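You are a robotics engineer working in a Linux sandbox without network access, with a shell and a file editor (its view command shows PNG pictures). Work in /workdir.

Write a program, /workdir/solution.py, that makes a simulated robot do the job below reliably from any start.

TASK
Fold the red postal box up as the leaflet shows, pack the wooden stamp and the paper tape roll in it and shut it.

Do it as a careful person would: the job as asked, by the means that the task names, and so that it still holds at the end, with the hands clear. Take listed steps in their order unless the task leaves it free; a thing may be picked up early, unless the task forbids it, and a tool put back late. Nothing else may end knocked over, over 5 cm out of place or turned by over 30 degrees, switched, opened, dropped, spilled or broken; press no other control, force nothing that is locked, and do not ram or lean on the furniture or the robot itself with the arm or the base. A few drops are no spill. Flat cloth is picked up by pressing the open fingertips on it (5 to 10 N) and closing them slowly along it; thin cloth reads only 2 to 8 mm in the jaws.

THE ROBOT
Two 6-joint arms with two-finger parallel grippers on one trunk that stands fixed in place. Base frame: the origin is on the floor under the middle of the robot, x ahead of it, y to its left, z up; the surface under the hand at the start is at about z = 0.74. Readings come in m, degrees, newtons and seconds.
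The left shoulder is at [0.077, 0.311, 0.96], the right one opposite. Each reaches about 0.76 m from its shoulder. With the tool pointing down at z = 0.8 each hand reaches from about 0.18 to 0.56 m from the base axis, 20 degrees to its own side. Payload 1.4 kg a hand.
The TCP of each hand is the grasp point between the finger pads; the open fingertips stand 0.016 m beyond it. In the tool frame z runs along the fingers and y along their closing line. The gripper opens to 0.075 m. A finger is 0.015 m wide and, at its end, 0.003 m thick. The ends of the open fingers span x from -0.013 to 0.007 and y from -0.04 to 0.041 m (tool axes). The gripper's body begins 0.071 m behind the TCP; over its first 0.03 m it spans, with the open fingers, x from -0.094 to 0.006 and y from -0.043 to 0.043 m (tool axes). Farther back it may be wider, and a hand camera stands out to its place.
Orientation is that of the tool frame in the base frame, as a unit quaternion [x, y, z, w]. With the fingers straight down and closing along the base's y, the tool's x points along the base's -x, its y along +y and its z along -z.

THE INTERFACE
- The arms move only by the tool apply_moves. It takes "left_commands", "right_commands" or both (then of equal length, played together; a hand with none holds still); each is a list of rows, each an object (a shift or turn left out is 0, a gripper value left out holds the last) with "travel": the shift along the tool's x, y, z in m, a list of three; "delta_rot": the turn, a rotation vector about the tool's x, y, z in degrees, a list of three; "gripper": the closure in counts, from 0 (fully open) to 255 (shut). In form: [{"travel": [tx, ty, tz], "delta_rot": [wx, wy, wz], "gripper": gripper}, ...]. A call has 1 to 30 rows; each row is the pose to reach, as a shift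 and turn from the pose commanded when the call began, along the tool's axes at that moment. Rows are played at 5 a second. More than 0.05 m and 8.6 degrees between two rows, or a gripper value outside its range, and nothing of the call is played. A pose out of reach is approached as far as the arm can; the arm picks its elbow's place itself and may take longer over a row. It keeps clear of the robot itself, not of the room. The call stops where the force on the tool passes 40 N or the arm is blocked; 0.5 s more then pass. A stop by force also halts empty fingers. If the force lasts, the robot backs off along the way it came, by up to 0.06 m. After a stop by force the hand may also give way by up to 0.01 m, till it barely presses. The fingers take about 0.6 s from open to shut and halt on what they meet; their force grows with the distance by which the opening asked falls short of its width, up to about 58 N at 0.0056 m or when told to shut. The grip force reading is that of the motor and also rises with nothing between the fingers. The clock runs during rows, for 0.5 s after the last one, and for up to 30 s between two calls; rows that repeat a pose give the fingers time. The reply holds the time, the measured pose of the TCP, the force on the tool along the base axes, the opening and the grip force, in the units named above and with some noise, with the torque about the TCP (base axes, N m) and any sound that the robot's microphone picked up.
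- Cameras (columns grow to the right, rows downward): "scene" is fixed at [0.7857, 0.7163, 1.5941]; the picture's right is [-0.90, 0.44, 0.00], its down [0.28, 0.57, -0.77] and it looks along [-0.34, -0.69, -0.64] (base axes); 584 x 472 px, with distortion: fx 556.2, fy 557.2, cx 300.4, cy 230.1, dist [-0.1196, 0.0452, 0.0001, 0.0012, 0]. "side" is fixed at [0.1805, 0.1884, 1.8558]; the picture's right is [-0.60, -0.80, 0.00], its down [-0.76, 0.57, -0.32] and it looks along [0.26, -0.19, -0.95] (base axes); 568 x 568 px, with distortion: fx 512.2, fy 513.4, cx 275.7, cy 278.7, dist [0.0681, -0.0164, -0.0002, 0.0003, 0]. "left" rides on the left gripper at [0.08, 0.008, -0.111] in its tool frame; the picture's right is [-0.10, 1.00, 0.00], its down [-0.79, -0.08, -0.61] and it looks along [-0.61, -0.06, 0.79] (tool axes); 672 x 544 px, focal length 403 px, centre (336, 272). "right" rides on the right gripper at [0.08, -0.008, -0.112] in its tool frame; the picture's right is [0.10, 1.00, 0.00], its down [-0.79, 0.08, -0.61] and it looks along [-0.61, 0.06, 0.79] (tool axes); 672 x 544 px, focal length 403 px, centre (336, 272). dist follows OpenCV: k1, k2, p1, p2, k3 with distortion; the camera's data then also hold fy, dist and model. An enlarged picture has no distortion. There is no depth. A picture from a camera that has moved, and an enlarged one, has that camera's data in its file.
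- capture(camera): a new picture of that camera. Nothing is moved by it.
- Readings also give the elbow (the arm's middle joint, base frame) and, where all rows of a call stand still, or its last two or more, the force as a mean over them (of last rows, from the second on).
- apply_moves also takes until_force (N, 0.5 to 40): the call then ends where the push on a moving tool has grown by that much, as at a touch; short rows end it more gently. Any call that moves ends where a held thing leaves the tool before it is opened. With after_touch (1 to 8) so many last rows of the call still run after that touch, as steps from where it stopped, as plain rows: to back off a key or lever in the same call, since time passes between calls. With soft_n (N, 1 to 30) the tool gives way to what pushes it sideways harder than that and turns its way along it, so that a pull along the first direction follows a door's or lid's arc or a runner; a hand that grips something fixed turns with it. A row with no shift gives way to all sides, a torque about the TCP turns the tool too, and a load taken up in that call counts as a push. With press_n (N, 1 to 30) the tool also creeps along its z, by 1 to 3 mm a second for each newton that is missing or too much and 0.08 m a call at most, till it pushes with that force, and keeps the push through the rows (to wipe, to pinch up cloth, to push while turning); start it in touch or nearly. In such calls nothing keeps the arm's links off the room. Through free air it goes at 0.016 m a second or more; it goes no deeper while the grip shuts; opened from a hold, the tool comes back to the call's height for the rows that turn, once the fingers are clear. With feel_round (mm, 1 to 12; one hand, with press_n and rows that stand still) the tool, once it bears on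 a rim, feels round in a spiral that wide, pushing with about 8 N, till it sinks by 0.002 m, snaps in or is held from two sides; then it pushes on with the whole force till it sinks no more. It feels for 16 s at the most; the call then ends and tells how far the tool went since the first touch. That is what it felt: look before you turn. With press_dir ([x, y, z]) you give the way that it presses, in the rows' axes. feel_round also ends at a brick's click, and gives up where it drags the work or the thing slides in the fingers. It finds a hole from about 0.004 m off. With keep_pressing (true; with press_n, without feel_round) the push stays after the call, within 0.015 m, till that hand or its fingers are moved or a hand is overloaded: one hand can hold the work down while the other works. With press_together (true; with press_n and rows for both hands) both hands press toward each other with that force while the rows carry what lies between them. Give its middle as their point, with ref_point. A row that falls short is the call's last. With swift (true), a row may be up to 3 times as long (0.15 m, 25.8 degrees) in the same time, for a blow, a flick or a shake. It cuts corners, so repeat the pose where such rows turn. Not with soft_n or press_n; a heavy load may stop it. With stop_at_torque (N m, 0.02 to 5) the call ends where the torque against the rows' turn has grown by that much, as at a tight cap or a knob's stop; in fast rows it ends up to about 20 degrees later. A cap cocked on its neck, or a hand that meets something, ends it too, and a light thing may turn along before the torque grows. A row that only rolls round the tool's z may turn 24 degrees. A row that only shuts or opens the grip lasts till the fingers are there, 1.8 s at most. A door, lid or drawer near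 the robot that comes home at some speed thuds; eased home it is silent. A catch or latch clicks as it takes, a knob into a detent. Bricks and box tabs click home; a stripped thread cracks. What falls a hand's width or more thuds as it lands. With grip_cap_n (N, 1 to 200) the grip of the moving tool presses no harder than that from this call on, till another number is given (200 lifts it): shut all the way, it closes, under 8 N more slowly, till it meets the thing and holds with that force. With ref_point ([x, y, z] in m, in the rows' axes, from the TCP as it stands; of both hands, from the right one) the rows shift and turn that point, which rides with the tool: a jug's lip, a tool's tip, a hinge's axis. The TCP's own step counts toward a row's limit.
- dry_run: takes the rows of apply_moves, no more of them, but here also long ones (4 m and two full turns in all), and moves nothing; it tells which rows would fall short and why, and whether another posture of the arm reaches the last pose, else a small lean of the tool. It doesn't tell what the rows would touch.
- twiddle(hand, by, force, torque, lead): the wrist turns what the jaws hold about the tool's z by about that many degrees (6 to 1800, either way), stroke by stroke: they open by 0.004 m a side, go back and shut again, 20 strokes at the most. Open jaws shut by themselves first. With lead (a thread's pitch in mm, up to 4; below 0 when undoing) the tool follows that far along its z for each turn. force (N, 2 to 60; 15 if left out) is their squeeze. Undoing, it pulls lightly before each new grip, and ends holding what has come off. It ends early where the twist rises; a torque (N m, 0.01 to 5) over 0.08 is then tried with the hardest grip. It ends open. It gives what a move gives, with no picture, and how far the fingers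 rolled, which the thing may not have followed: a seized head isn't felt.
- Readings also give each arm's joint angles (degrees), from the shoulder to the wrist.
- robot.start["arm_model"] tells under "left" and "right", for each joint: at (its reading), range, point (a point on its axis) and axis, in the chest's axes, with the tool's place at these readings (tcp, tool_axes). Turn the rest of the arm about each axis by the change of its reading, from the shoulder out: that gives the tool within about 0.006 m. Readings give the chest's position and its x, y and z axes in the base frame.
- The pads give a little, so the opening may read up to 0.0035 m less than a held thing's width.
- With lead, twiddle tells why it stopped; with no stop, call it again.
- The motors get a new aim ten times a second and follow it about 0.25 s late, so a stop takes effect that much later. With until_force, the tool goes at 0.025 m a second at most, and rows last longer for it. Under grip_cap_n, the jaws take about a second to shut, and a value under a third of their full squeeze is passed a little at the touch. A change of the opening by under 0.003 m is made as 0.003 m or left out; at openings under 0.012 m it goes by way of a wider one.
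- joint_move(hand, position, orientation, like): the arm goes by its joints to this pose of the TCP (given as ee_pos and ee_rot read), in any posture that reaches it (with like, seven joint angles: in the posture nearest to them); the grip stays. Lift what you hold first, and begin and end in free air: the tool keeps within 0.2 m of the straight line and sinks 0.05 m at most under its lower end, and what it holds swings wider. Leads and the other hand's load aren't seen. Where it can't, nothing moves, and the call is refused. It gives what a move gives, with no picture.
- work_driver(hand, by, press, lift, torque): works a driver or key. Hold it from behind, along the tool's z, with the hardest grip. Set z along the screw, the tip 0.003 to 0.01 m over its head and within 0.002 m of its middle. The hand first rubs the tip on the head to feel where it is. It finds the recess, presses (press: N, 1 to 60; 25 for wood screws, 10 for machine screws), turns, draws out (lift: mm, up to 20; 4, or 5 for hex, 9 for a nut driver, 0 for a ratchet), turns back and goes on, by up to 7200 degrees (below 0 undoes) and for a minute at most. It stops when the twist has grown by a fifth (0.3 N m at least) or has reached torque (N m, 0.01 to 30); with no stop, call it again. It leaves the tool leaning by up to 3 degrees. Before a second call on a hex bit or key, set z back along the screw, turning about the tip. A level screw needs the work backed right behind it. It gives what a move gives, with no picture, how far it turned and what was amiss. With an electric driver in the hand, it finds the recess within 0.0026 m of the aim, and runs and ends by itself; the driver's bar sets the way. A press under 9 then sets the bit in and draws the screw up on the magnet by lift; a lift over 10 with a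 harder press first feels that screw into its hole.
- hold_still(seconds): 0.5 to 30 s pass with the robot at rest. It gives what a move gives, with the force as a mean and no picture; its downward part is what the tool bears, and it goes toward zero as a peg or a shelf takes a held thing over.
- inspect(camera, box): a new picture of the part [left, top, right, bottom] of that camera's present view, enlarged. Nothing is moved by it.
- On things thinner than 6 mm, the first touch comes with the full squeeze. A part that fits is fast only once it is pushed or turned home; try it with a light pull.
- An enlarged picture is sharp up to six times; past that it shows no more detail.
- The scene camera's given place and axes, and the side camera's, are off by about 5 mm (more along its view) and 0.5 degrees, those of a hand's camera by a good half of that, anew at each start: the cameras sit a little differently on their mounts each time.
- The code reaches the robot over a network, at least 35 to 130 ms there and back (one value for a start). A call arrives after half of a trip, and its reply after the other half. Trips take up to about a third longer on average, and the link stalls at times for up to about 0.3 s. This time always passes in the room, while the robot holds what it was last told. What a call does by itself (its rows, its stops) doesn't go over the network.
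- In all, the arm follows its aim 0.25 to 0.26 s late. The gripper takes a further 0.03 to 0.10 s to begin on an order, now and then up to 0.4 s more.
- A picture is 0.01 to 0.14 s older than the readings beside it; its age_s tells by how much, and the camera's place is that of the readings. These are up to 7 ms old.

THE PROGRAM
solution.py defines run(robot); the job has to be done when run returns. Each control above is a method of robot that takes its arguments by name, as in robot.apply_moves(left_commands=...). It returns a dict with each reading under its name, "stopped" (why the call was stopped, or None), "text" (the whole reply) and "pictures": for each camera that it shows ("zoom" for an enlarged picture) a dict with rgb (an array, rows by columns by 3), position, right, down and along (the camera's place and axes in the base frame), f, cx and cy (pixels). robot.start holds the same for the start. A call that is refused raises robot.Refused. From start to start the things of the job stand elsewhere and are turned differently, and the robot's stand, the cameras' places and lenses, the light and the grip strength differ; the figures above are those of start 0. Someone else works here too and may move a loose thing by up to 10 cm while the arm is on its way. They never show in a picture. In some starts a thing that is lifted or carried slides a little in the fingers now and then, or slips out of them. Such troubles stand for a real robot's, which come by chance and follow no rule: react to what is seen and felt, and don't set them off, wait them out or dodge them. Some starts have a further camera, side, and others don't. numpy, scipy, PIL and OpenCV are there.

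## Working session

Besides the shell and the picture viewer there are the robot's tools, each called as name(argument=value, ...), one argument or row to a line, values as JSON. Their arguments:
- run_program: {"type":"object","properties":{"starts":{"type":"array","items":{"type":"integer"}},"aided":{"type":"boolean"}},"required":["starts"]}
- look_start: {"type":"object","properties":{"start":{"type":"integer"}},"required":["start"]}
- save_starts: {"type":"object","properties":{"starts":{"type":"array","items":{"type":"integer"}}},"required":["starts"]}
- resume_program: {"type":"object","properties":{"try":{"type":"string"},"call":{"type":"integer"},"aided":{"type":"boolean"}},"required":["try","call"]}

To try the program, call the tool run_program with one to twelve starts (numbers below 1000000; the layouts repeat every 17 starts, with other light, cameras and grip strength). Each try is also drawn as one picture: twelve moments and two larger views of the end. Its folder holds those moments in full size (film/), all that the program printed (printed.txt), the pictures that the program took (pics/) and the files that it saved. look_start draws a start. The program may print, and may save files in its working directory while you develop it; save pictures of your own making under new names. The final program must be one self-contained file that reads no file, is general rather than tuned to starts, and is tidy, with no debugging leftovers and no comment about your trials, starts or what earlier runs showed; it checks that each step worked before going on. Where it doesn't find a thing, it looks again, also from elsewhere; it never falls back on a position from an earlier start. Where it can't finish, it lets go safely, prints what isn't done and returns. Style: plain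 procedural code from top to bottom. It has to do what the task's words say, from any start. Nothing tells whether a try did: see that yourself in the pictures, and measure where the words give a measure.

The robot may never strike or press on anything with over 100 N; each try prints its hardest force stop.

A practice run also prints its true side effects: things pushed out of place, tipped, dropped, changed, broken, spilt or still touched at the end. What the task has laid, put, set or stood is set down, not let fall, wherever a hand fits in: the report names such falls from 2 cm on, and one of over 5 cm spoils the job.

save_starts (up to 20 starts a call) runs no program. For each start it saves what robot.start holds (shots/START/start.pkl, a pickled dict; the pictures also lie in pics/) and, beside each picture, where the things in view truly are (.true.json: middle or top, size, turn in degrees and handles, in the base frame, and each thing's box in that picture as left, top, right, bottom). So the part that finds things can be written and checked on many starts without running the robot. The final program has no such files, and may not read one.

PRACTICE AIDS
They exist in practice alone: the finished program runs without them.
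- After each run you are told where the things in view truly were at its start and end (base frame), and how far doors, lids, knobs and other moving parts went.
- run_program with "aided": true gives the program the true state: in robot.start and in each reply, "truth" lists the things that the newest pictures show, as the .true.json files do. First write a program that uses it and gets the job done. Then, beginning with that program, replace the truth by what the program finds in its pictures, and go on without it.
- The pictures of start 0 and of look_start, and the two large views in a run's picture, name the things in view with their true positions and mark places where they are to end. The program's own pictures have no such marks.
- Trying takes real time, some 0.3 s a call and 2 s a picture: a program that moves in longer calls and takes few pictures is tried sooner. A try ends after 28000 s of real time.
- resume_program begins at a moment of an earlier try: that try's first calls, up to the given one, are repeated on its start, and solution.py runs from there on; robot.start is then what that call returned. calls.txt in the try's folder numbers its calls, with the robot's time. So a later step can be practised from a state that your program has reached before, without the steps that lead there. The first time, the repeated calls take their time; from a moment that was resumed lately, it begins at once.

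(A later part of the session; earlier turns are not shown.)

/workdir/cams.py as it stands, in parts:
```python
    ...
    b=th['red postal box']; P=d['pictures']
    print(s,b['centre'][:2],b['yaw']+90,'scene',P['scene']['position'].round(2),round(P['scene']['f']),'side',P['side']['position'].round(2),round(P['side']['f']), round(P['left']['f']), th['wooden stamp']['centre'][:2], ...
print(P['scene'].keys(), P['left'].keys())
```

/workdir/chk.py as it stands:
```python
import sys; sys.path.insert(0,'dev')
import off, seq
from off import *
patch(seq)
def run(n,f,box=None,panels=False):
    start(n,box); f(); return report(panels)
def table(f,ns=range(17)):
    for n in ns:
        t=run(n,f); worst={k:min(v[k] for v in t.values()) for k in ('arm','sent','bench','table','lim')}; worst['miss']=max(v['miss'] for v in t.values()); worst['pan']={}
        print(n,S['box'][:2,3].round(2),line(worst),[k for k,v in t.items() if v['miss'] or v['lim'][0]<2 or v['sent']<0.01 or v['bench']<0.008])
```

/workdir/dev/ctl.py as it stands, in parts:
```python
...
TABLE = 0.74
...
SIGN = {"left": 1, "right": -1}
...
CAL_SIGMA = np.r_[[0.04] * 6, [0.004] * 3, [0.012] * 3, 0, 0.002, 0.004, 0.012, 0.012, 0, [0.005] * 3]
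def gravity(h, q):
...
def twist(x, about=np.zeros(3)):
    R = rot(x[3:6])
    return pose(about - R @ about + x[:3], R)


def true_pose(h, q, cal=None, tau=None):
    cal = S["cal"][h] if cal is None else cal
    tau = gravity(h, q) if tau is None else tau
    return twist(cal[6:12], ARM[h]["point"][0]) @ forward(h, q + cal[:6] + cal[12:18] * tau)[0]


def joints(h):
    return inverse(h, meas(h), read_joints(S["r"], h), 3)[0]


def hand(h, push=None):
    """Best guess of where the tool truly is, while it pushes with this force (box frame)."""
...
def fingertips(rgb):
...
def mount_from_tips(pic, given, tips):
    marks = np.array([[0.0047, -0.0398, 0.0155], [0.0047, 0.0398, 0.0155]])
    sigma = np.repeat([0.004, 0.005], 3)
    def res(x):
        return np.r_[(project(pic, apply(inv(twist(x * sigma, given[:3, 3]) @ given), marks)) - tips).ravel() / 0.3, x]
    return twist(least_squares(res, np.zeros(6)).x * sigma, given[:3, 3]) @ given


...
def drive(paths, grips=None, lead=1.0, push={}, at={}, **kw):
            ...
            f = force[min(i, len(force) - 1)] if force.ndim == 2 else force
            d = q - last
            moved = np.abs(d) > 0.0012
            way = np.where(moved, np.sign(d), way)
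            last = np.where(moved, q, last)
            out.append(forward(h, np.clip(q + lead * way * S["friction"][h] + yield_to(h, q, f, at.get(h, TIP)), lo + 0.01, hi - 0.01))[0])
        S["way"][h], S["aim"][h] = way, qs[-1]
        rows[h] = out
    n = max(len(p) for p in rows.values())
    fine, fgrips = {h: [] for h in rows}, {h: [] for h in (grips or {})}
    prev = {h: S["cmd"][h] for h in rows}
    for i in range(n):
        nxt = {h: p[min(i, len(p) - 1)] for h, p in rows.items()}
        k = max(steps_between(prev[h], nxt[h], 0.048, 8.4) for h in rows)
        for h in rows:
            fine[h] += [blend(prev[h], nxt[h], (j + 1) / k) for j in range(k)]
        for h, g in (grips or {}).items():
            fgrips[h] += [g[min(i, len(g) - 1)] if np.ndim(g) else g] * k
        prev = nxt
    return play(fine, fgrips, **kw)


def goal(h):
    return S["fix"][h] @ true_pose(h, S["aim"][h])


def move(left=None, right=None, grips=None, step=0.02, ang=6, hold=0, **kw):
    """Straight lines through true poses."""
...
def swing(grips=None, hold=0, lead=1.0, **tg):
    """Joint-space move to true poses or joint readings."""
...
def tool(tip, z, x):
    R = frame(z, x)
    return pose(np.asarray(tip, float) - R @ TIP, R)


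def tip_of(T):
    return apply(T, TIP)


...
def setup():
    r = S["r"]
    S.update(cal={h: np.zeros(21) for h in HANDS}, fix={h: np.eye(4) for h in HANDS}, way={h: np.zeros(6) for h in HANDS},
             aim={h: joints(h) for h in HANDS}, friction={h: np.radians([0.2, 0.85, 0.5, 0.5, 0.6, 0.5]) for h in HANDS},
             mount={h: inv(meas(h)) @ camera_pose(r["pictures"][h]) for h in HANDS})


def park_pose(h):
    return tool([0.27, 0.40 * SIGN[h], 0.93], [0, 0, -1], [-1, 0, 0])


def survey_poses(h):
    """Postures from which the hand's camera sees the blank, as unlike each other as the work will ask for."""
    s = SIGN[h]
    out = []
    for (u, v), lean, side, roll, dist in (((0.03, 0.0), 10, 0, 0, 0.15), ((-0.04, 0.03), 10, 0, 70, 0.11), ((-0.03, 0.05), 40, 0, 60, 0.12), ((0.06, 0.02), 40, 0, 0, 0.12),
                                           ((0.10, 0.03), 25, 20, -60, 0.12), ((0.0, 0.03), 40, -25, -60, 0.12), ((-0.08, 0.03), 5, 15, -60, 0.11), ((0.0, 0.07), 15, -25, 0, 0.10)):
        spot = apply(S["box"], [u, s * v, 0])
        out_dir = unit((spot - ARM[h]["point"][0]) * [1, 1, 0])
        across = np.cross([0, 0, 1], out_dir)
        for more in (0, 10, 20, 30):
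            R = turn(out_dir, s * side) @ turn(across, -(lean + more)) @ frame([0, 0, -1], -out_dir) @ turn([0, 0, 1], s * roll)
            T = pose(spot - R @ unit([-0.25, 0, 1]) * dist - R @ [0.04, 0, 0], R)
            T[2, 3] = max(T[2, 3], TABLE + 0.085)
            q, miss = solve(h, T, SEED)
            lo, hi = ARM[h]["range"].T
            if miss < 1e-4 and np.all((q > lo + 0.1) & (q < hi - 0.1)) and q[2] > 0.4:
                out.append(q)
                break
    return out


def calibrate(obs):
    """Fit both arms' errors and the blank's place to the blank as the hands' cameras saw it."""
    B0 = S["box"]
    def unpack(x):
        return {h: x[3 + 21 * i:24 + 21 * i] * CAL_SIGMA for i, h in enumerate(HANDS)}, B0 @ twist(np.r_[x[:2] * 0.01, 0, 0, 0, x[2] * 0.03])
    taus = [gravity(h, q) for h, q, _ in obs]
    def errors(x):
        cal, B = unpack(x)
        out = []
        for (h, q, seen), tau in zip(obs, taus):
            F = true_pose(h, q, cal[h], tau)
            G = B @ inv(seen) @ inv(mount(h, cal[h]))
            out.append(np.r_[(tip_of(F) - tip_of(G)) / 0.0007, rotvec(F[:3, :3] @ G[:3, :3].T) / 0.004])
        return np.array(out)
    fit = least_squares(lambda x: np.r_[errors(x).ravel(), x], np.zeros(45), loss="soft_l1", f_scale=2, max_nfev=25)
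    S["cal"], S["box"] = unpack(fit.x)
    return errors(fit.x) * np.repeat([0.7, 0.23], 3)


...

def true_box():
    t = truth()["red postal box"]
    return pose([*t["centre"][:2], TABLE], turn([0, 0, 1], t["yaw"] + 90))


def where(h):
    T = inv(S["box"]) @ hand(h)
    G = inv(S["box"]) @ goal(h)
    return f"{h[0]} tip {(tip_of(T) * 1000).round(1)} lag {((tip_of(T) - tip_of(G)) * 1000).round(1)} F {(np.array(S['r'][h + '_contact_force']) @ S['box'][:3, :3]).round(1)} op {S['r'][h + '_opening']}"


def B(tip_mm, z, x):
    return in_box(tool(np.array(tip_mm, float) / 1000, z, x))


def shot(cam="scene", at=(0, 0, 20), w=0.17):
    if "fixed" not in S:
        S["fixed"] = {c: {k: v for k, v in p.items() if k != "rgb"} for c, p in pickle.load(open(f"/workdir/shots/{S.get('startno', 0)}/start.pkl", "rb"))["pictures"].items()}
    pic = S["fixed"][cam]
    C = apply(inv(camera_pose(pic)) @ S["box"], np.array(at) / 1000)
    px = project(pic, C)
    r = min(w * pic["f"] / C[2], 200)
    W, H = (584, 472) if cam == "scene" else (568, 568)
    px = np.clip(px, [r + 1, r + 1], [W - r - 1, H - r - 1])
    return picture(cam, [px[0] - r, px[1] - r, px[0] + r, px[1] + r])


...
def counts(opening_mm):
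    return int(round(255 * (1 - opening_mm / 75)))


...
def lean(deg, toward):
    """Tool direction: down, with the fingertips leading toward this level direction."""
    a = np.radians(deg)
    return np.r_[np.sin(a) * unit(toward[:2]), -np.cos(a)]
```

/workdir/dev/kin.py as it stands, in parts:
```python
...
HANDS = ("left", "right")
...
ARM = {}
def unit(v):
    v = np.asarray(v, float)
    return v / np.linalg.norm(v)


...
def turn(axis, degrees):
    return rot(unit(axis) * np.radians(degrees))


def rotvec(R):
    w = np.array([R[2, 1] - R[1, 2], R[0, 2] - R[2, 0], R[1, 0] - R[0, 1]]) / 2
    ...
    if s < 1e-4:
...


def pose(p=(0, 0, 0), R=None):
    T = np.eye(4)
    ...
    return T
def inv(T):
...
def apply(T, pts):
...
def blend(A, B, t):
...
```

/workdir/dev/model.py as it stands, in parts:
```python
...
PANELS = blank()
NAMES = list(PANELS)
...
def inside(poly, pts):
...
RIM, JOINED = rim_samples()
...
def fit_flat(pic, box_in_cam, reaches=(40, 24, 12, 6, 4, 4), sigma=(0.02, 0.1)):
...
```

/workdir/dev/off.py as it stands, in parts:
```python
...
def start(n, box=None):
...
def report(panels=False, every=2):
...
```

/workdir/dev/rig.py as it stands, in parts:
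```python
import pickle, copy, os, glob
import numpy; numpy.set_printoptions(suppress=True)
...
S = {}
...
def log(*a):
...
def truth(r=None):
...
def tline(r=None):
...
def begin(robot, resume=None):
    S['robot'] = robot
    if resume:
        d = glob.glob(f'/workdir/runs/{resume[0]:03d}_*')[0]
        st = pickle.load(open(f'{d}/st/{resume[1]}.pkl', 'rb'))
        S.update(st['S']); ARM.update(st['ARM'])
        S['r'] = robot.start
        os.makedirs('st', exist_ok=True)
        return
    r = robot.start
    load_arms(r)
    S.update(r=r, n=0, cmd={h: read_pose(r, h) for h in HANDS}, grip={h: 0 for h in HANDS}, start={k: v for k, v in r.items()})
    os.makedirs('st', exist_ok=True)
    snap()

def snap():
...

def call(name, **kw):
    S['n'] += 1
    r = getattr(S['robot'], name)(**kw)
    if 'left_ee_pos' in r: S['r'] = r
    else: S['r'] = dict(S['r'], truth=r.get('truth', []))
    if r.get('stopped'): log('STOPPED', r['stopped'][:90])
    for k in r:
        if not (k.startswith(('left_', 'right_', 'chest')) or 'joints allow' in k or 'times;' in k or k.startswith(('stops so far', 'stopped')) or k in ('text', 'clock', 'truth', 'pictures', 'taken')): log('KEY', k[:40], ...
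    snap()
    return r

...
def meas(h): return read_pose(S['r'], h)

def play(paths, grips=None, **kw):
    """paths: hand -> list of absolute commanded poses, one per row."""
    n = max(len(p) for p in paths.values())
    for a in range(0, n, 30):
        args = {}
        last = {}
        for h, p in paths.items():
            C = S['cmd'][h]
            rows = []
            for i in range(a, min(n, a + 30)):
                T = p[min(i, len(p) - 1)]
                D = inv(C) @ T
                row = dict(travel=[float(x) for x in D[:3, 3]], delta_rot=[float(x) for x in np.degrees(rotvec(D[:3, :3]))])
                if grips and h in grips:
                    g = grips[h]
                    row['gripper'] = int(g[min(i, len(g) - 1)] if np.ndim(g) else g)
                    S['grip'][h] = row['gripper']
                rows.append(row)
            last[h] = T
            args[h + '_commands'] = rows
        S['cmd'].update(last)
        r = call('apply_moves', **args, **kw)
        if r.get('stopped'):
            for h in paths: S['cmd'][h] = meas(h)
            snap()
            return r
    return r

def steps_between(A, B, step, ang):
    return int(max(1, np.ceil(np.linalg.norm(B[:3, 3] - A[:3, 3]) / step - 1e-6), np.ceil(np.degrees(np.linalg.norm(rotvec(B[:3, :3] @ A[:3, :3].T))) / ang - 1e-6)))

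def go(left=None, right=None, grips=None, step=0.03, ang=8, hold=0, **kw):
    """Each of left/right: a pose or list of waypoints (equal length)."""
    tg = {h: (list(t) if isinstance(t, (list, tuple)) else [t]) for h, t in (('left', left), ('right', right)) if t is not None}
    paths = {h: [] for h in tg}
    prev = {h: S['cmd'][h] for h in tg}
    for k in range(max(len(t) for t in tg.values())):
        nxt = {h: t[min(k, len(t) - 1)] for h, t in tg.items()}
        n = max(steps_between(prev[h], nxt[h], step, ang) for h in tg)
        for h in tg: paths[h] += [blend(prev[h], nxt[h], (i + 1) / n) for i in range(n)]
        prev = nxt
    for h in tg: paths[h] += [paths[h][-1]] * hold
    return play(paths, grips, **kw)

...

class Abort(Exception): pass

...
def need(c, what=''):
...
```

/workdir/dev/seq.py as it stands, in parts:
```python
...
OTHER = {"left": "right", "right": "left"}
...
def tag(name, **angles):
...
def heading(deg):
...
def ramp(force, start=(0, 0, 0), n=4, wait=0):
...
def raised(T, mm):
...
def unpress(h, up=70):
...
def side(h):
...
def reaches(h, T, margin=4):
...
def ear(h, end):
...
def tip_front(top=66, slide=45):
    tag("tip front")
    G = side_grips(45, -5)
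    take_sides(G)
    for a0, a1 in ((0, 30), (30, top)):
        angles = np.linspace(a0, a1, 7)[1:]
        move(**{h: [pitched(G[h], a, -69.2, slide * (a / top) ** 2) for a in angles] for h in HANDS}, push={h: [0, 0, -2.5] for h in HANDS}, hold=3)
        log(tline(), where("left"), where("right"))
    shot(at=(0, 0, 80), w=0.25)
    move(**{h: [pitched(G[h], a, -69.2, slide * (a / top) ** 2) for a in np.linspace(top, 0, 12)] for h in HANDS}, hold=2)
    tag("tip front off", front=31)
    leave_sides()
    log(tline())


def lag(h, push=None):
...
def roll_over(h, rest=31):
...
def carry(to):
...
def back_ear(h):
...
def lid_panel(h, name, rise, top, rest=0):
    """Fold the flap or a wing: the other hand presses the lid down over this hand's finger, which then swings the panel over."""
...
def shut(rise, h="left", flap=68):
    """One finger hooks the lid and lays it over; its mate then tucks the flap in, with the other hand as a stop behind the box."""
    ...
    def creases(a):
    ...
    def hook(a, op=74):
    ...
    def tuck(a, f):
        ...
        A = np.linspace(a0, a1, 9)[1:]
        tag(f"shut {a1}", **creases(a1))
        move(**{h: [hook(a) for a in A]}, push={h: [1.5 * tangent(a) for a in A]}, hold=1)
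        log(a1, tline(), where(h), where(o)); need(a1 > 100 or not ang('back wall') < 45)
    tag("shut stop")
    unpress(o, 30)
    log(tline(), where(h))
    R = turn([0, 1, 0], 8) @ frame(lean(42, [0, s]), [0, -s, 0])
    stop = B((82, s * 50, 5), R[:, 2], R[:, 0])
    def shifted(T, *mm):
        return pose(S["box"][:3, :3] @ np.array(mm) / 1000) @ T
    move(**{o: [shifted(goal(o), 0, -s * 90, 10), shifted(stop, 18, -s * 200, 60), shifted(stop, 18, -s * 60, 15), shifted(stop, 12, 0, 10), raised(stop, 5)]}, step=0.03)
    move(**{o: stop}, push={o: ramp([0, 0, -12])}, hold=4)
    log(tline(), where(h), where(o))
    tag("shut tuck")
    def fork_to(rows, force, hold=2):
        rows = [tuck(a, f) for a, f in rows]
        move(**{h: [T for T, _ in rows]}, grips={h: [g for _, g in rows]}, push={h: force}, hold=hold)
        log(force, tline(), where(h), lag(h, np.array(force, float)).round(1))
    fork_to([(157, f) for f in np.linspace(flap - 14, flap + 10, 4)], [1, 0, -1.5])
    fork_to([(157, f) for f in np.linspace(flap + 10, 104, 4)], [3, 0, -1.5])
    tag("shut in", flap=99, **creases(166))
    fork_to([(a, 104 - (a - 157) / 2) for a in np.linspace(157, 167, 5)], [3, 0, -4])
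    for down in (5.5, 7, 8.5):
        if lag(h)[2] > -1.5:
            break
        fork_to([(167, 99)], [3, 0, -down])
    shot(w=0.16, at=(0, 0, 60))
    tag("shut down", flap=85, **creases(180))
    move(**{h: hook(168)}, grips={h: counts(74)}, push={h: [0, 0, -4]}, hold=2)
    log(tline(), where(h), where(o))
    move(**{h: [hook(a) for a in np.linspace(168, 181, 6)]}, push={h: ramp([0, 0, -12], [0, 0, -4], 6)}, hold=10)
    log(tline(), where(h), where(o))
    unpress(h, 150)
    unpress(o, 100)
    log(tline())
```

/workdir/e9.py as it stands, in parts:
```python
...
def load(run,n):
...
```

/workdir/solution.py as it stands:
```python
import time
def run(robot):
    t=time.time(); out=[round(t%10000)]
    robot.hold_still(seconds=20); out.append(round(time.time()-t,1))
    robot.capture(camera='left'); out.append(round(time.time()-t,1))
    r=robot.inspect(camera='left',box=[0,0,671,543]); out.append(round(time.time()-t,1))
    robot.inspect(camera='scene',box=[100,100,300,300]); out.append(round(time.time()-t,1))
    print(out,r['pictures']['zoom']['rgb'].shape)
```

```bash
cd /workdir; cat runs/009_start0/solution.py | tail -12; python3 - <<'E'
import sys; sys.path.insert(0,'dev')
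from ctl import *
for run,n in ((9,35),(9,36),(29,40),(47,210)):
    st=pickle.load(open(glob.glob(f'runs/{run:03d}_*')[0]+f'/st/{n}.pkl','rb')); s=st['S']
    t=[t for t in s['r'].get('truth',[]) if t['name']=='red postal box']
    print(run,n,s['box'][:3,3],t and (t[0]['centre'],t[0]['size']),s['cal']['left'][:9],s['fix']['left'][:3,3])
E
grep -h " tip " runs/029_start0/log.txt | sed 's/  */ /g' | cut -c1-200 | sed -n '1,16p'; grep -h "box=" runs/033_start0/log.txt | sed 's/  */ /g' | cut -c1-200 | head -3
```

```text
import sys; sys.path.insert(0,'/workdir/dev')
from ctl import *
def run(robot):
    begin(robot); setup()
    S['box']=true_box()
    survey()
    call('hold_still',seconds=0.5)
9 35 [ 0.38314984 -0.01493369  0.74      ] ([0.389, -0.012, 0.741], [0.163, 0.138, 0.003]) [-0.0123443  -0.01395884  0.00655773  0.02028881 -0.03045477  0.02438199
  0.00057031 -0.00337233 -0.0036137 ] [0. 0. 0.]
9 36 [ 0.38314984 -0.01493369  0.74      ] ([0.389, -0.012, 0.741], [0.163, 0.138, 0.003]) [-0.0123443  -0.01395884  0.00655773  0.02028881 -0.03045477  0.02438199
  0.00057031 -0.00337233 -0.0036137 ] [0. 0. 0.]
29 40 [ 0.38314984 -0.01493369  0.74      ] ([0.389, -0.012, 0.741], [0.163, 0.138, 0.003]) [-0.0123443  -0.01395884  0.00655773  0.02028881 -0.03045477  0.02438199
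  0.00057031 -0.00337233 -0.0036137 ] [0. 0. 0.]
47 210 [0.337 0.004 0.74 ] ([0.337, 0.004, 0.742], [0.163, 0.138, 0.003]) [-0.0123443  -0.01395884  0.00655773  0.02028881 -0.03045477  0.02438199
  0.00057031 -0.00337233 -0.0036137 ] [0. 0. 0.]
[40] l tip [-10.8 18.9 -1.6] lag [-5.8 0.9 -3.6] F [ 0. 7.8 21.9] op 0.0 r tip [ -1.4 -100.7 2. ] lag [-1.4 6.5 -0.6] F [ -5.3 -13.4 5.8] op 0.0429
[41] box=[0.389, -0.012, 0.741],-7,t0 Rside=10 r tip [ 2.1 -113.9 35.2] lag [ 2.1 0.6 -1.2] F [ 3.4 1.1 -1.7] op 0.042
[43] box=[0.389, -0.012, 0.741],-7,t0 Rside=12 r tip [ 3.6 -101.7 11.5] lag [ 3.6 8.2 -0. ] F [-2. -4.8 4.1] op 0.0422
[44] box=[0.389, -0.012, 0.741],-7,t0 Rside=140 Rbackear=-10 Rfrontear=-10 r tip [ 1.9 -34.7 29.8] lag [1.9 1.1 1.6] F [-2.6 -5.4 13.6] op 0.0418
[45] box=[0.389, -0.012, 0.741],-7,t0 Rside=145 Rbackear=-25 Rfrontear=-25 r tip [ 1.8 -33.1 27.9] lag [ 1.8 2.8 -0.3] F [-1.1 -5.3 11.1] op 0.0419
[52] r tip [ -7.1 -23.8 -1.4] lag [-2.1 -5.8 -3.4] F [-0.1 -7.5 25.4] op 0.0 l tip [-1.3 99.5 1.7] lag [-1.3 -7.6 -0.9] F [-0.1 12.9 5.2] op 0.0426
[53] box=[0.389, -0.012, 0.741],-7,t0 Lside=15 Rside=86 Rfrontear=-11 Rbackear=-11 l tip [ -2.1 116.3 34.8] lag [-2.1 1.9 -1.5] F [ 3. -1.1 -1.2] op 0.0416
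[55] box=[0.389, -0.012, 0.741],-7,t0 Lside=18 Rside=86 Rfrontear=-11 Rbackear=-11 l tip [ 2. 96.7 11.7] lag [ 2. -13.1 0.3] F [0.6 2.6 1.7] op 0.0419
[56] box=[0.389, -0.012, 0.741],-7,t0 Lside=139 Rside=86 Lbackear=-7 Lfrontear=-7 Rfrontear=-11 Rbackear=-11 l tip [-0.3 36.6 27.4] lag [-0.3 0.7 -0.7] F [-2. 6.2 12.6] op 0.0415
[57] box=[0.389, -0.012, 0.741],-7,t0 Lside=143 Rside=86 Lbackear=-20 Lfrontear=-20 Rfrontear=-11 Rbackear=-11 l tip [-0.4 35.1 25.8] lag [-0.4 -0.8 -2.4] F [-1.5 7.1 11.3] op 0.0416
[64] 90 box=[0.389, -0.012, 0.741],-7,t0 Rfrontear=65 Lside=85 Lbackear=-7 Rside=87 Lfrontear=-7 Rbackear=-11 r tip [-88.9 -52.9 23.4] lag [-11.4 -11.7 -8.5] F [-2.7 -3.9 -1.3] op 0.0
[65] 160 box=[0.389, -0.012, 0.741],-7,t0 Rfrontear=151 Lside=85 Rside=88 Lbackear=-7 Rbackear=-11 Lfrontear=-7 r tip [-33.3 -57.1 34.2] lag [-3.7 1.2 1.5] F [-3.2 -1.1 0.5] op 0.0
[72] 90 box=[0.389, -0.012, 0.741],-7,t0 Lfrontear=62 Rside=81 Rbackear=-11 Lside=84 Rfrontear=85 Lbackear=-7 l tip [-89.4 50.1 24.6] lag [-11.9 8.9 -7.3] F [-2.6 3.5 -1.1] op 0.0
[73] 160 box=[0.389, -0.012, 0.741],-7,t0 Lfrontear=154 Lside=81 Rside=81 Rbackear=-11 Rfrontear=85 Lbackear=-7 l tip [-36.1 57.9 33. ] lag [-6.5 -0.4 0.4] F [-2.5 1.2 0.6] op 0.0
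[79] box=[0.39, -0.009, 0.742],-7,t0 Rbackear=-1 Rside=86 Lside=85 Rfrontear=85 Lfrontear=86 l tip [43.8 82.2 21.6] lag [-1.2 -0.9 -0.2] F [-3. 0.2 -0.1] op 0.0021 r tip [ 43. -83.6 21.7] lag [-2. -0.
[80] box=[0.38, -0.007, 0.773],-7,t28 Lbackear=-1 Rbackear=-2 Rside=85 Lside=85 backwall=-1 Rfrontear=84 Lfrontear=86 frontwall=28 l tip [19.8 81.7 72.1] lag [-9. -1.4 -4. ] F [ 2.2 -1.8 2. ] op 0.002
[119] box=0.400,-0.008,-6,t1 l tip [12.7 81.1 22.1] lag [ 2.7 -1.2 0.3] F [ 1.8 -3.1 0.2] op 0.0021 r tip [ 10.2 -81.2 20.9] lag [ 0.2 1.2 -0.9] F [-2.6 -0.3 -0.7] op 0.0022
[120] box=0.325,0.000,0,t0 l tip [10.9 78.4 21.3] lag [ 0.9 -3.9 -0.5] F [ 1.7 -2.9 0.3] op 0.0021 r tip [ 9.3 -82.7 19.7] lag [-0.7 -0.4 -2. ] F [ 1.9 1.8 -0.6] op 0.0022
[122] box=0.323,0.002,-1,t0
```

```bash
cd /workdir
python3 - <<'E'
import re
s=open('dev/rig.py').read()
i=s.index('def play('); j=s.index('def steps_between')
s=s[:i]+'''def play(paths, grips={}, **kw):
    """Command the hands through these poses (hand -> list, all of one length), with these closures (hand -> list)."""
    todo = [({h: p[i] for h, p in paths.items()}, {h: int(g[i]) for h, g in grips.items()}) for i in range(len(next(iter(paths.values()))))]
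    hitches = 0
    while todo:
        rows, last = [], S["cmd"]
        for poses, closure in todo:
            n = max(steps_between(last[h], poses[h], 0.048, 8.4) for h in poses)
            rows += [({h: blend(last[h], poses[h], (j + 1) / n) for h in poses}, closure) for j in range(n)]
            last = poses
        args = {h + "_commands": [] for h in paths}
        for poses, closure in rows[:30]:
            for h in paths:
                D = inv(S["cmd"][h]) @ poses[h]
                row = dict(travel=D[:3, 3].tolist(), delta_rot=np.degrees(rotvec(D[:3, :3])).tolist())
                args[h + "_commands"].append(dict(row, gripper=closure[h]) if h in closure else row)
        r = call("apply_moves", **args, **kw)
        short = " ".join(str(v) for k, v in r.items() if "out of reach" in k)
        done = int(re.search(r"row (\\d+)", r["stopped"] or short).group(1)) if re.search(r"row \\d", r["stopped"] or short) else len(rows[:30])
        S["cmd"].update({h: meas(h) for h in paths} if r["stopped"] else rows[done - 1][0])
        S["grip"].update(rows[done - 1][1])
        S["heard"] += str(r.get("heard", ""))
        todo = rows[done:]
        if r["stopped"] and ("left the tool" not in r["stopped"] or S["holding"]):
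            raise Failed(r["stopped"])
        if short:
            S["adrift"] = True
            hitches += 1
            if hitches > 4 or max(map(float, re.findall(r"short by ([\\d.]+) m", short)), default=0) > 0.012:
                raise Failed("a hand fell short of its aim")


'''+s[j:]
s=s.replace("import pickle, copy, os, glob","import pickle, copy, os, glob, re")
i=s.index('def go(left'); j=s.index('class Abort')
s=s[:i]+s[j:]
s=s.replace("class Abort(Exception): pass","class Failed(Exception):\n    \"\"\"A step did not go as it should.\"\"\"\n\nAbort = Failed")
s=s.replace("S.update(r=r, n=0,","S.update(r=r, n=0, heard='', holding=False, adrift=False,")
s=s.replace("""        S['r'] = robot.start
""","""        S['r'] = robot.start
        if 'left_ee_pos' not in robot.start: S['r'] = dict(st['S']['r'], truth=robot.start.get('truth', []))
""")
s=s.replace("def call(name, **kw):\n    S['n'] += 1","def call(name, **kw):\n    snap()\n    S['n'] += 1")
s=s.replace("str(r[k])[:110])\n    snap()","str(r[k])[:110])")
open('dev/rig.py','w').write(s)

s=open('dev/ctl.py').read()
i=s.index('    n = max(len(p) for p in rows.values())\n    fine'); j=s.index('def goal(h)')
s=s[:i]+'''    n = max(len(p) for p in rows.values())
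    def filled(items):
        return list(items) + [items[-1]] * (n - len(items))
    play({h: filled(p) for h, p in rows.items()}, {h: filled(np.atleast_1d(g)) for h, g in (grips or {}).items()}, **kw)


'''+s[j:]
i=s.index('def calibrate(obs)'); j=s.index('def true_box')
s=s[:i]+'''def calibrate():
    """Fit both arms' errors, and the places where the blank has lain, to the blank as the hands' cameras saw it."""
    views, places = S["views"], S["places"]
    def unpack(x):
        shifts = x[42:].reshape(-1, 3)
        return ({h: x[21 * i:21 * i + 21] * CAL_SIGMA for i, h in enumerate(HANDS)},
                [T @ twist(np.r_[d[:2] * 0.02, 0, 0, 0, d[2] * 0.05]) for T, d in zip(places, shifts)])
    taus = [gravity(h, q) for h, q, _, _ in views]
    def errors(x):
        cal, lain = unpack(x)
        out = []
        for (h, q, seen, k), tau in zip(views, taus):
            F = true_pose(h, q, cal[h], tau)
            G = lain[k] @ inv(seen) @ inv(mount(h, cal[h]))
            out.append(np.r_[(tip_of(F) - tip_of(G)) / 0.0007, rotvec(F[:3, :3] @ G[:3, :3].T) / 0.004])
        return np.array(out)
    fit = least_squares(lambda x: np.r_[errors(x).ravel(), x], np.zeros(42 + 3 * len(places)), loss="soft_l1", f_scale=2, max_nfev=25)
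    S["cal"], lain = unpack(fit.x)
    S["box"] = lain[-1]
    return errors(fit.x) * np.repeat([0.7, 0.23], 3)


def survey(pick=slice(None)):
    S["places"].append(S["box"])
    for h in HANDS:
        tips, lags = [], []
        for q in survey_poses(h)[pick]:
            before = joints(h)
            swing(**{h: q}, hold=2, lead=0, grips={h: 0})
            pic = picture(h)
            now = joints(h)
            lags.append(np.where(np.abs(q - before) > 0.05, (q - now) * np.sign(q - before), np.nan))
            guess = inv(hand(h) @ mount(h)) @ S["box"]
            seen, n, res, pts = fit_flat(pic, guess)
            if n > 120 and res < 0.6:
                S["views"].append((h, now, seen, len(S["places"]) - 1))
                S["fix"][h] = S["box"] @ inv(seen) @ inv(mount(h)) @ inv(true_pose(h, now))
            else: log('bad fit', h, n, res)
            t = fingertips(pic["rgb"])
            if t is not None:
                tips.append(t)
        S["fix"][h] = np.eye(4)
        if len(S["places"]) == 1:
            S["mount"][h] = mount_from_tips(pic, S["mount"][h], np.median(tips, 0))
        log(h, "friction", np.degrees(np.nanmean(lags, 0)).round(2), len(tips))
        swing(**{h: park_pose(h)})
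    e = calibrate()
    log("cal rms", e.std(0).round(2), "max", np.abs(e).max(0).round(2), len(e))


'''+s[j:]
s=s.replace('''S.update(cal={h: np.zeros(21) for h in HANDS},''','''S.update(views=[], places=[], cal={h: np.zeros(21) for h in HANDS},''')
s=s.replace('''    t = truth()["red postal box"]
    return pose([*t["centre"][:2], TABLE], turn([0, 0, 1], t["yaw"] + 90))''','''    t = truth()["red postal box"]
    return S.get("gauge", np.eye(4)) @ pose([*t["centre"][:2], TABLE], turn([0, 0, 1], t["yaw"] + 90))''')
s=s.replace('''def survey_poses(h):''','''def look_pose(h):
    s = SIGN[h]
    return tool([0.40, s * 0.15, 0.985], lean(15, [0, -s]), [0, s, 0])


def survey_poses(h):''')
s=s.replace('''def shot(cam="scene", at=(0, 0, 20), w=0.17):
    if "fixed" not in S:
        S["fixed"] = {c: {k: v for k, v in p.items() if k != "rgb"} for c, p in pickle.load(open(f"/workdir/shots/{S.get('startno', 0)}/start.pkl", "rb"))["pictures"].items()}
''','''def shot(cam="scene", at=(0, 0, 20), w=0.17):
''')
s=s.replace('''             mount={h: inv''','''             fixed={c: {k: v for k, v in p.items() if k != "rgb"} for c, p in r["pictures"].items() if c not in HANDS},
             mount={h: inv''')
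open('dev/ctl.py','w').write(s)

s=open('dev/seq.py').read()
s=s.replace("stop = B((82, s * 50, 5)","stop = B((86, s * 50, 5)")
s=s.replace('''    shot(at=(0, 0, 80), w=0.25)\n''','')
s=s.replace('''    shot(w=0.16, at=(0, 0, 60))
    tag("shut down", flap=85, **creases(180))
    move(**{h: hook(168)}, grips={h: counts(74)}, push={h: [0, 0, -4]}, hold=2)
''','''    tag("shut down", flap=85, **creases(180))
    T, closure = tuck(167, 99)
    parts = np.linspace(0, 1, 7)[1:]
    move(**{h: [blend(T, hook(168), t) for t in parts]}, grips={h: closure + (counts(74) - closure) * np.minimum(1, parts + 0.15)}, push={h: ramp([0.5, 0, -3.5], [3, 0, -4], 6)}, hold=2)
''')
s=s.replace("fork_to([(a, 104 - (a - 157) / 2) for a in np.linspace(157, 167, 5)], [3, 0, -4])\n    for down in (5.5, 7, 8.5):\n        if lag(h)[2] > -1.5:","fork_to([(a, 104 - (a - 157) / 2) for a in np.linspace(157, 167, 5)], [3, 0, -3])\n    for down in (4.5, 6, 7.5):\n        if lag(h)[2] > -0.5:")
s+='''

def place(x, y, yaw=0):
    return pose([x, y, TABLE], turn([0, 0, 1], yaw))


def outward(h, p):
    return unit((np.asarray(p, float) - ARM[h]["point"][0]) * [1, 1, 0])


def drag(to):
    """Slide the flat blank to this place under the open fingertips of one hand."""
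    tag("drag")
    h = "left" if S["box"][1, 3] + to[1, 3] > 0 else "right"
    D = to @ inv(S["box"])
    p = apply(S["box"], [-0.015, SIGN[h] * 0.02, 0.003])
    out = turn([0, 0, 1], -yaw_of(D) / 2) @ outward(h, (p + apply(D, p)) / 2)
    G = next(T for T in (tool(p, lean(t, out), -out) for t in (8, 16, 24, 32, 40)) if reaches(h, T) and reaches(h, D @ T) and reaches(h, raised(T, 60)))
    swing(**{h: raised(G, 60)}, grips={h: counts(70)})
    move(**{h: raised(G, 6)}, hold=1)
    move(**{h: G}, push={h: ramp([0, 0, -7])}, hold=3)
    way = unit(apply(D, p) - p) @ S["box"][:3, :3]
    move(**{h: D @ G}, step=0.01, ang=2.5, push={h: 1.5 * way + [0, 0, -7]}, hold=2)
    log(tline(), where(h))
    force = 1.5 * way
    for _ in range(3):
        behind = lag(h) * [1, 1, 0]
        if np.linalg.norm(behind) < 4:
            break
        force = np.clip(force + 0.15 * behind, -7, 7)
        move(**{h: D @ G}, push={h: force + [0, 0, -7]}, hold=2)
        log(tline(), where(h))
    S["aim"][h] = joints(h)
    S["box"] = to
    unpress(h, 60)


def yaw_of(T):
    return np.degrees(np.arctan2(T[1, 0], T[0, 0]))


def shift_thing(h, at, grips, to, over):
    """Take a thing that lies at this place with the jaws along one of these level directions, and set it down at another."""
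    tag("take")
    out = outward(h, at)
    options = [(t + abs(np.degrees(np.arcsin(np.clip(y @ out, -1, 1)))) * 0.15 + width * 0.5, t, np.cross(y, [0, 0, 1]) * np.sign(np.cross(y, [0, 0, 1]) @ out), width)
               for y, width in grips for t in (0, 12, 24, 36)]
    for _, t, ahead, width in sorted(options, key=lambda o: o[0]):
        turned = outward(h, to)
        G = tool(np.r_[at[:2], TABLE + 0.005] + (0.01 * np.tan(np.radians(t)) - 0.003) * ahead, lean(t, ahead), -ahead)
        P = tool(np.r_[to[:2], to[2] + 0.005] + (0.01 * np.tan(np.radians(t)) - 0.003) * turned, lean(t, turned), -turned)
        if all(reaches(h, T) for T in (G, raised(G, 70), P, raised(P, 70))):
            break
    else:
        raise Failed("out of reach")
    swing(**{h: raised(G, 70)}, grips={h: 0})
    picture(h)
    move(**{h: G}, hold=2)
    move(**{h: G}, grips={h: 255}, hold=6, grip_cap_n=12)
    log(t, width, where(h), S["r"][h + "_grip_force"])
    held = S["r"][h + "_opening"] * 1000
    need(abs(held - width) < 7, "grip")
    tag("set down")
    S["holding"] = True
    high = raised(P, over)
    move(**{h: [raised(G, 12), raised(blend(G, P, 0.15), 12), blend(raised(G, over), high, 0.3), high]}, hold=1)
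    move(**{h: [raised(P, 8), P]}, step=0.012, hold=1)
    move(**{h: P}, push={h: [0, 0, -2.5]}, hold=2)
    S["holding"] = False
    log(where(h))
    move(**{h: P}, grips={h: counts(min(75, width + 16))}, push={h: [0, 0, -1]}, hold=3, grip_cap_n=200)
    move(**{h: raised(P, 80)})
'''
open('dev/seq.py','w').write(s)

open('dev/aided.py','w').write('''from seq import *
import time
def thing(name):
    t=truth()[name]; G=S['gauge']
    return apply(G,[*t['centre'][:2],TABLE]), t['yaw']+yaw_of(G)
def grips_of(name,yaw,h,at):
    if name=='wooden stamp': return [(heading(yaw),54),(heading(yaw+90),42)]
    return [(np.cross([0,0,1],outward(h,at)),44)]
def outline_gap(T,p):
    L=apply(inv(T),p)[:2]
    if any(inside(PANELS[n][3],L[None])[0] for n in NAMES): return 0
    return np.linalg.norm(RIM[:,1:3]-L,axis=1).min()
def look(name):
    tag('look')
    swing(**{h:look_pose(h) for h in HANDS},grips={h:0 for h in HANDS},hold=2)
    for h in HANDS: picture(h)
    S['box']=true_box(); S['stage']=name
    log('LOOK',name,tline(),'t',S['r']['clock'],round(time.time()-S['t0']))
    pickle.dump(dict(name=name,told=dict(S['told']),box=S['box'],pics={h:PICS[h] for h in HANDS},cams={h:hand(h)@mount(h) for h in HANDS},truth=truth(),gauge=S['gauge']),open(f"look_{S['n']:03d}.pkl",'wb'))
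PICS={}
def picture(h,_p=picture):
    PICS[h]=_p(h); return PICS[h]
THINGS={'wooden stamp':34,'paper tape roll':22}
def prepare():
    setup(); S['box']=true_box(); S['told']={}
    swing(left=park_pose('left'),right=park_pose('right'))
    shot(w=0.35)
    survey(); S['gauge']=np.eye(4); S['gauge']=S['box']@inv(true_box()); log('gauge',(S['box'][:2,3]-truth()['red postal box']['centre'][:2])*1000,yaw_of(S['gauge']))
    S['edge']=apply(S['box'],np.c_[RIM[:,1:3],0*RIM[:,0]])[:,0].min()+0.01
    to=place(np.clip(S['edge']+0.135,0.368,0.41),0)
    shot(w=0.35)
    path=[blend(S['box'],to,t) for t in np.linspace(0,1,6)]
    for name,r in THINGS.items():
        at,yaw=thing(name)
        def free(p): return min(outline_gap(T,p) for T in path)>(r+30)/1000
        if not free(at):
            h='left' if at[1]>S['box'][1,3] else 'right'
            spot=min((np.array([x,SIGN[h]*y,TABLE]) for x in (0.33,0.37,0.41) for y in np.arange(0.22,0.42,0.02) if free([x,SIGN[h]*(y-0.015),TABLE])),key=lambda p:np.linalg.norm(p-at))
            log('aside',name,at,spot)
            shift_thing(h,at,grips_of(name,yaw,h,at),spot,14); swing(**{h:park_pose(h)})
    D=inv(to)@S['box']
    if np.abs(D[:2,3]).max()>0.01 or abs(yaw_of(D))>4:
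        drag(to); swing(left=park_pose('left'),right=park_pose('right')); shot(w=0.35); S['box']=true_box(); log(tline())
        survey(slice(0,None,2)); S['gauge']=np.eye(4); S['gauge']=S['box']@inv(true_box()); log('gauge',(S['box'][:2,3]-truth()['red postal box']['centre'][:2])*1000,yaw_of(S['gauge']))
    look('flat')
def pack():
    shot(w=0.35)
    for name,v in (('wooden stamp',0.032),('paper tape roll',-0.034)):
        shot(w=0.35); at,yaw=thing(name); h='left' if at[1]>0 else 'right'
        shift_thing(h,at,grips_of(name,yaw,h,at),apply(S['box'],[0.005,v,0.003]),58); look(name)
        log(truth().get(name))
def told(n): return S['told'].get(n,0)
STEPS=[('prepare',prepare),
 ('right side',lambda:side('right')),('left side',lambda:side('left')),
 ('right front ear',lambda:ear('right','front')),('left front ear',lambda:ear('left','front')),
 ('tip front',tip_front),('roll',lambda:(roll_over('right',told('front wall')),need('click' in S['heard'],'no click'))),
 ('carry',lambda:carry(place(0.33,0))),('right back ear',lambda:back_ear('right')),('left back ear',lambda:back_ear('left')),
 ('tip back',tip_back),('flap',lambda:lid_panel('right','flap',26,122)),
 ('right wing',lambda:lid_panel('right','right wing',26,156)),('left wing',lambda:lid_panel('left','left wing',26,156)),
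 ('carry2',lambda:carry(place(np.clip(S['edge']+0.072,0.337,0.355),0))),('pack',pack),('shut',lambda:shut(25))]
def chain(robot,first='prepare',last='shut',resume=None):
    begin(robot,resume); S['t0']=time.time()
    names=[n for n,_ in STEPS]
    try:
        for n,f in STEPS[names.index(first):names.index(last)+1]:
            log('STEP',n); f()
            if n not in('prepare','pack'): look(n)
    except Failed as e:
        log('FAILED',str(e)[:100]); shot(w=0.2)
    snap()
''')
open('solution.py','w').write('''import sys; sys.path.insert(0,'/workdir/dev')
from aided import *
def run(robot):
    chain(robot)
''')
E
cat > e11.py <<'E'
from chk import *
from seq import *
for n in range(17):
    start(n); b=S['box'].copy(); edge=apply(b,np.c_[RIM[:,1:3],0*RIM[:,0]])[:,0].min()+0.01
    th=truth(); 
    seq.drag(place(np.clip(edge+0.135,0.368,0.41),0))
    for name,v in (('wooden stamp',0.032),('paper tape roll',-0.034)):
        if name not in th: continue
        at=np.array(th[name]['centre']); h='left' if v>0 else 'right'; y=th[name]['yaw']
        S['r']=dict(S['r'],**{h+'_opening':0.044})
        seq.shift_thing(h,at,[(heading(y),54),(heading(y+90),42)] if v>0 else [(np.cross([0,0,1],outward(h,at)),44)],np.array([0.345,v,0.743]),58)
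        seq.swing(**{h:park_pose(h)})
    seq.tag('look'); seq.swing(**{h:look_pose(h) for h in HANDS})
    t=report(False,4); print(n,round(edge,3),*[f"| {k} m{v['miss']*1000:.0f} l{v['lim'][0]:.0f}{v['lim'][1]} a{v['sent']*1000:.0f} b{v['bench']*1000:.0f}" for k,v in t.items()])
E
python3 e11.py
```

```text
0 0.222 | drag m0 l20l4 a260 b81 | take m0 l20l4 a37 b103 | set down m0 l20l4 a-67 b90 | look m0 l9r4 a154 b152
1 0.154 | drag m0 l20l4 a256 b34 | take m0 l20l4 a30 b34 | set down m0 l20l4 a-67 b43 | look m0 l9l4 a154 b144
2 0.243 | drag m0 l20r4 a263 b92 | take m0 l20l4 a376 b72 | set down m0 l20l4 a259 b75 | look m0 l9r4 a154 b152
3 0.163 | drag m0 l20r4 a262 b59 | take m0 l20r4 a307 b35 | set down m0 l20r4 a259 b58 | look m0 l9r4 a154 b152
4 0.277 | drag m0 l20l4 a282 b103 | take m0 l20l4 a143 b112 | set down m0 l20r4 a-61 b90 | look m0 l9r4 a154 b144
5 0.206 | drag m0 l20l4 a262 b71 | take m0 l20l4 a48 b101 | set down m0 l20l4 a-66 b90 | look m0 l9l4 a154 b152
6 0.227 | drag m0 l20l4 a264 b67 | take m0 l20l4 a56 b96 | set down m0 l20r4 a-66 b90 | look m0 l9r4 a154 b152
7 0.173 | drag m0 l20l4 a266 b67 | take m0 l20l4 a33 b73 | set down m0 l20r4 a-67 b78 | look m0 l9r4 a154 b152
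8 0.193 | drag m0 l20l4 a259 b67 | take m0 l20l4 a60 b105 | set down m0 l20r4 a-67 b90 | look m0 l9r4 a154 b152
9 0.275 | drag m0 l20l4 a277 b120 | take m0 l20l4 a71 b122 | set down m0 l20l4 a-65 b90 | look m0 l9r4 a154 b152
10 0.221 | drag m0 l20r4 a258 b87 | take m0 l20l4 a322 b125 | set down m0 l20l4 a259 b90 | look m0 l9r4 a154 b152
11 0.197 | drag m0 l20l4 a260 b69 | take m0 l20l4 a-17 b70 | set down m0 l20r4 a-64 b74 | look m0 l9r4 a154 b152
12 0.207 | drag m0 l20l4 a266 b67 | take m0 l20l4 a-14 b93 | set down m0 l20l4 a-67 b90 | look m0 l9l4 a154 b152
13 0.272 | drag m0 l20r4 a278 b105 | take m0 l13r4 a315 b103 | set down m0 l20r4 a259 b90 | look m0 l9r4 a154 b152
14 0.134 | drag m0 l20r4 a250 b16 | take m0 l20l4 a284 b60 | set down m0 l20l4 a259 b64 | look m0 l9l4 a154 b152
15 0.282 | drag m0 l20l4 a283 b102 | take m0 l20l4 a1 b123 | set down m0 l20r4 a-61 b90 | look m0 l9r4 a154 b144
16 0.208 | drag m0 l20l4 a257 b62 | take m0 l20l4 a-18 b69 | set down m0 l20r4 a-68 b73 | look m0 l9r4 a154 b152
```

```bash
cd /workdir; python3 - <<'E'
s=open('dev/seq.py').read()
s=s.replace("swing(**{h: raised(G, 70)}, grips={h: 0})\n    picture(h)","swing(**{h: raised(G, 70), OTHER[h]: park_pose(OTHER[h])}, grips={h: 0})\n    picture(h)")
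s=s.replace("swing(**{h: raised(G, 60)}, grips={h: counts(70)})","swing(**{h: raised(G, 60), OTHER[h]: park_pose(OTHER[h])}, grips={h: counts(70)})")
open('dev/seq.py','w').write(s)
E
cat > lg.sh <<'E'
#!/bin/bash
# lg.sh run pattern [width]
for d in /workdir/runs/$1_*; do echo "== ${d##*/}"; grep -E "$2" $d/log.txt | sed 's/  */ /g; s/\[ /[/g; s/ \]/]/g' | cut -c1-${3:-200}; done
E
chmod +x lg.sh
```

```text
(no output)
```

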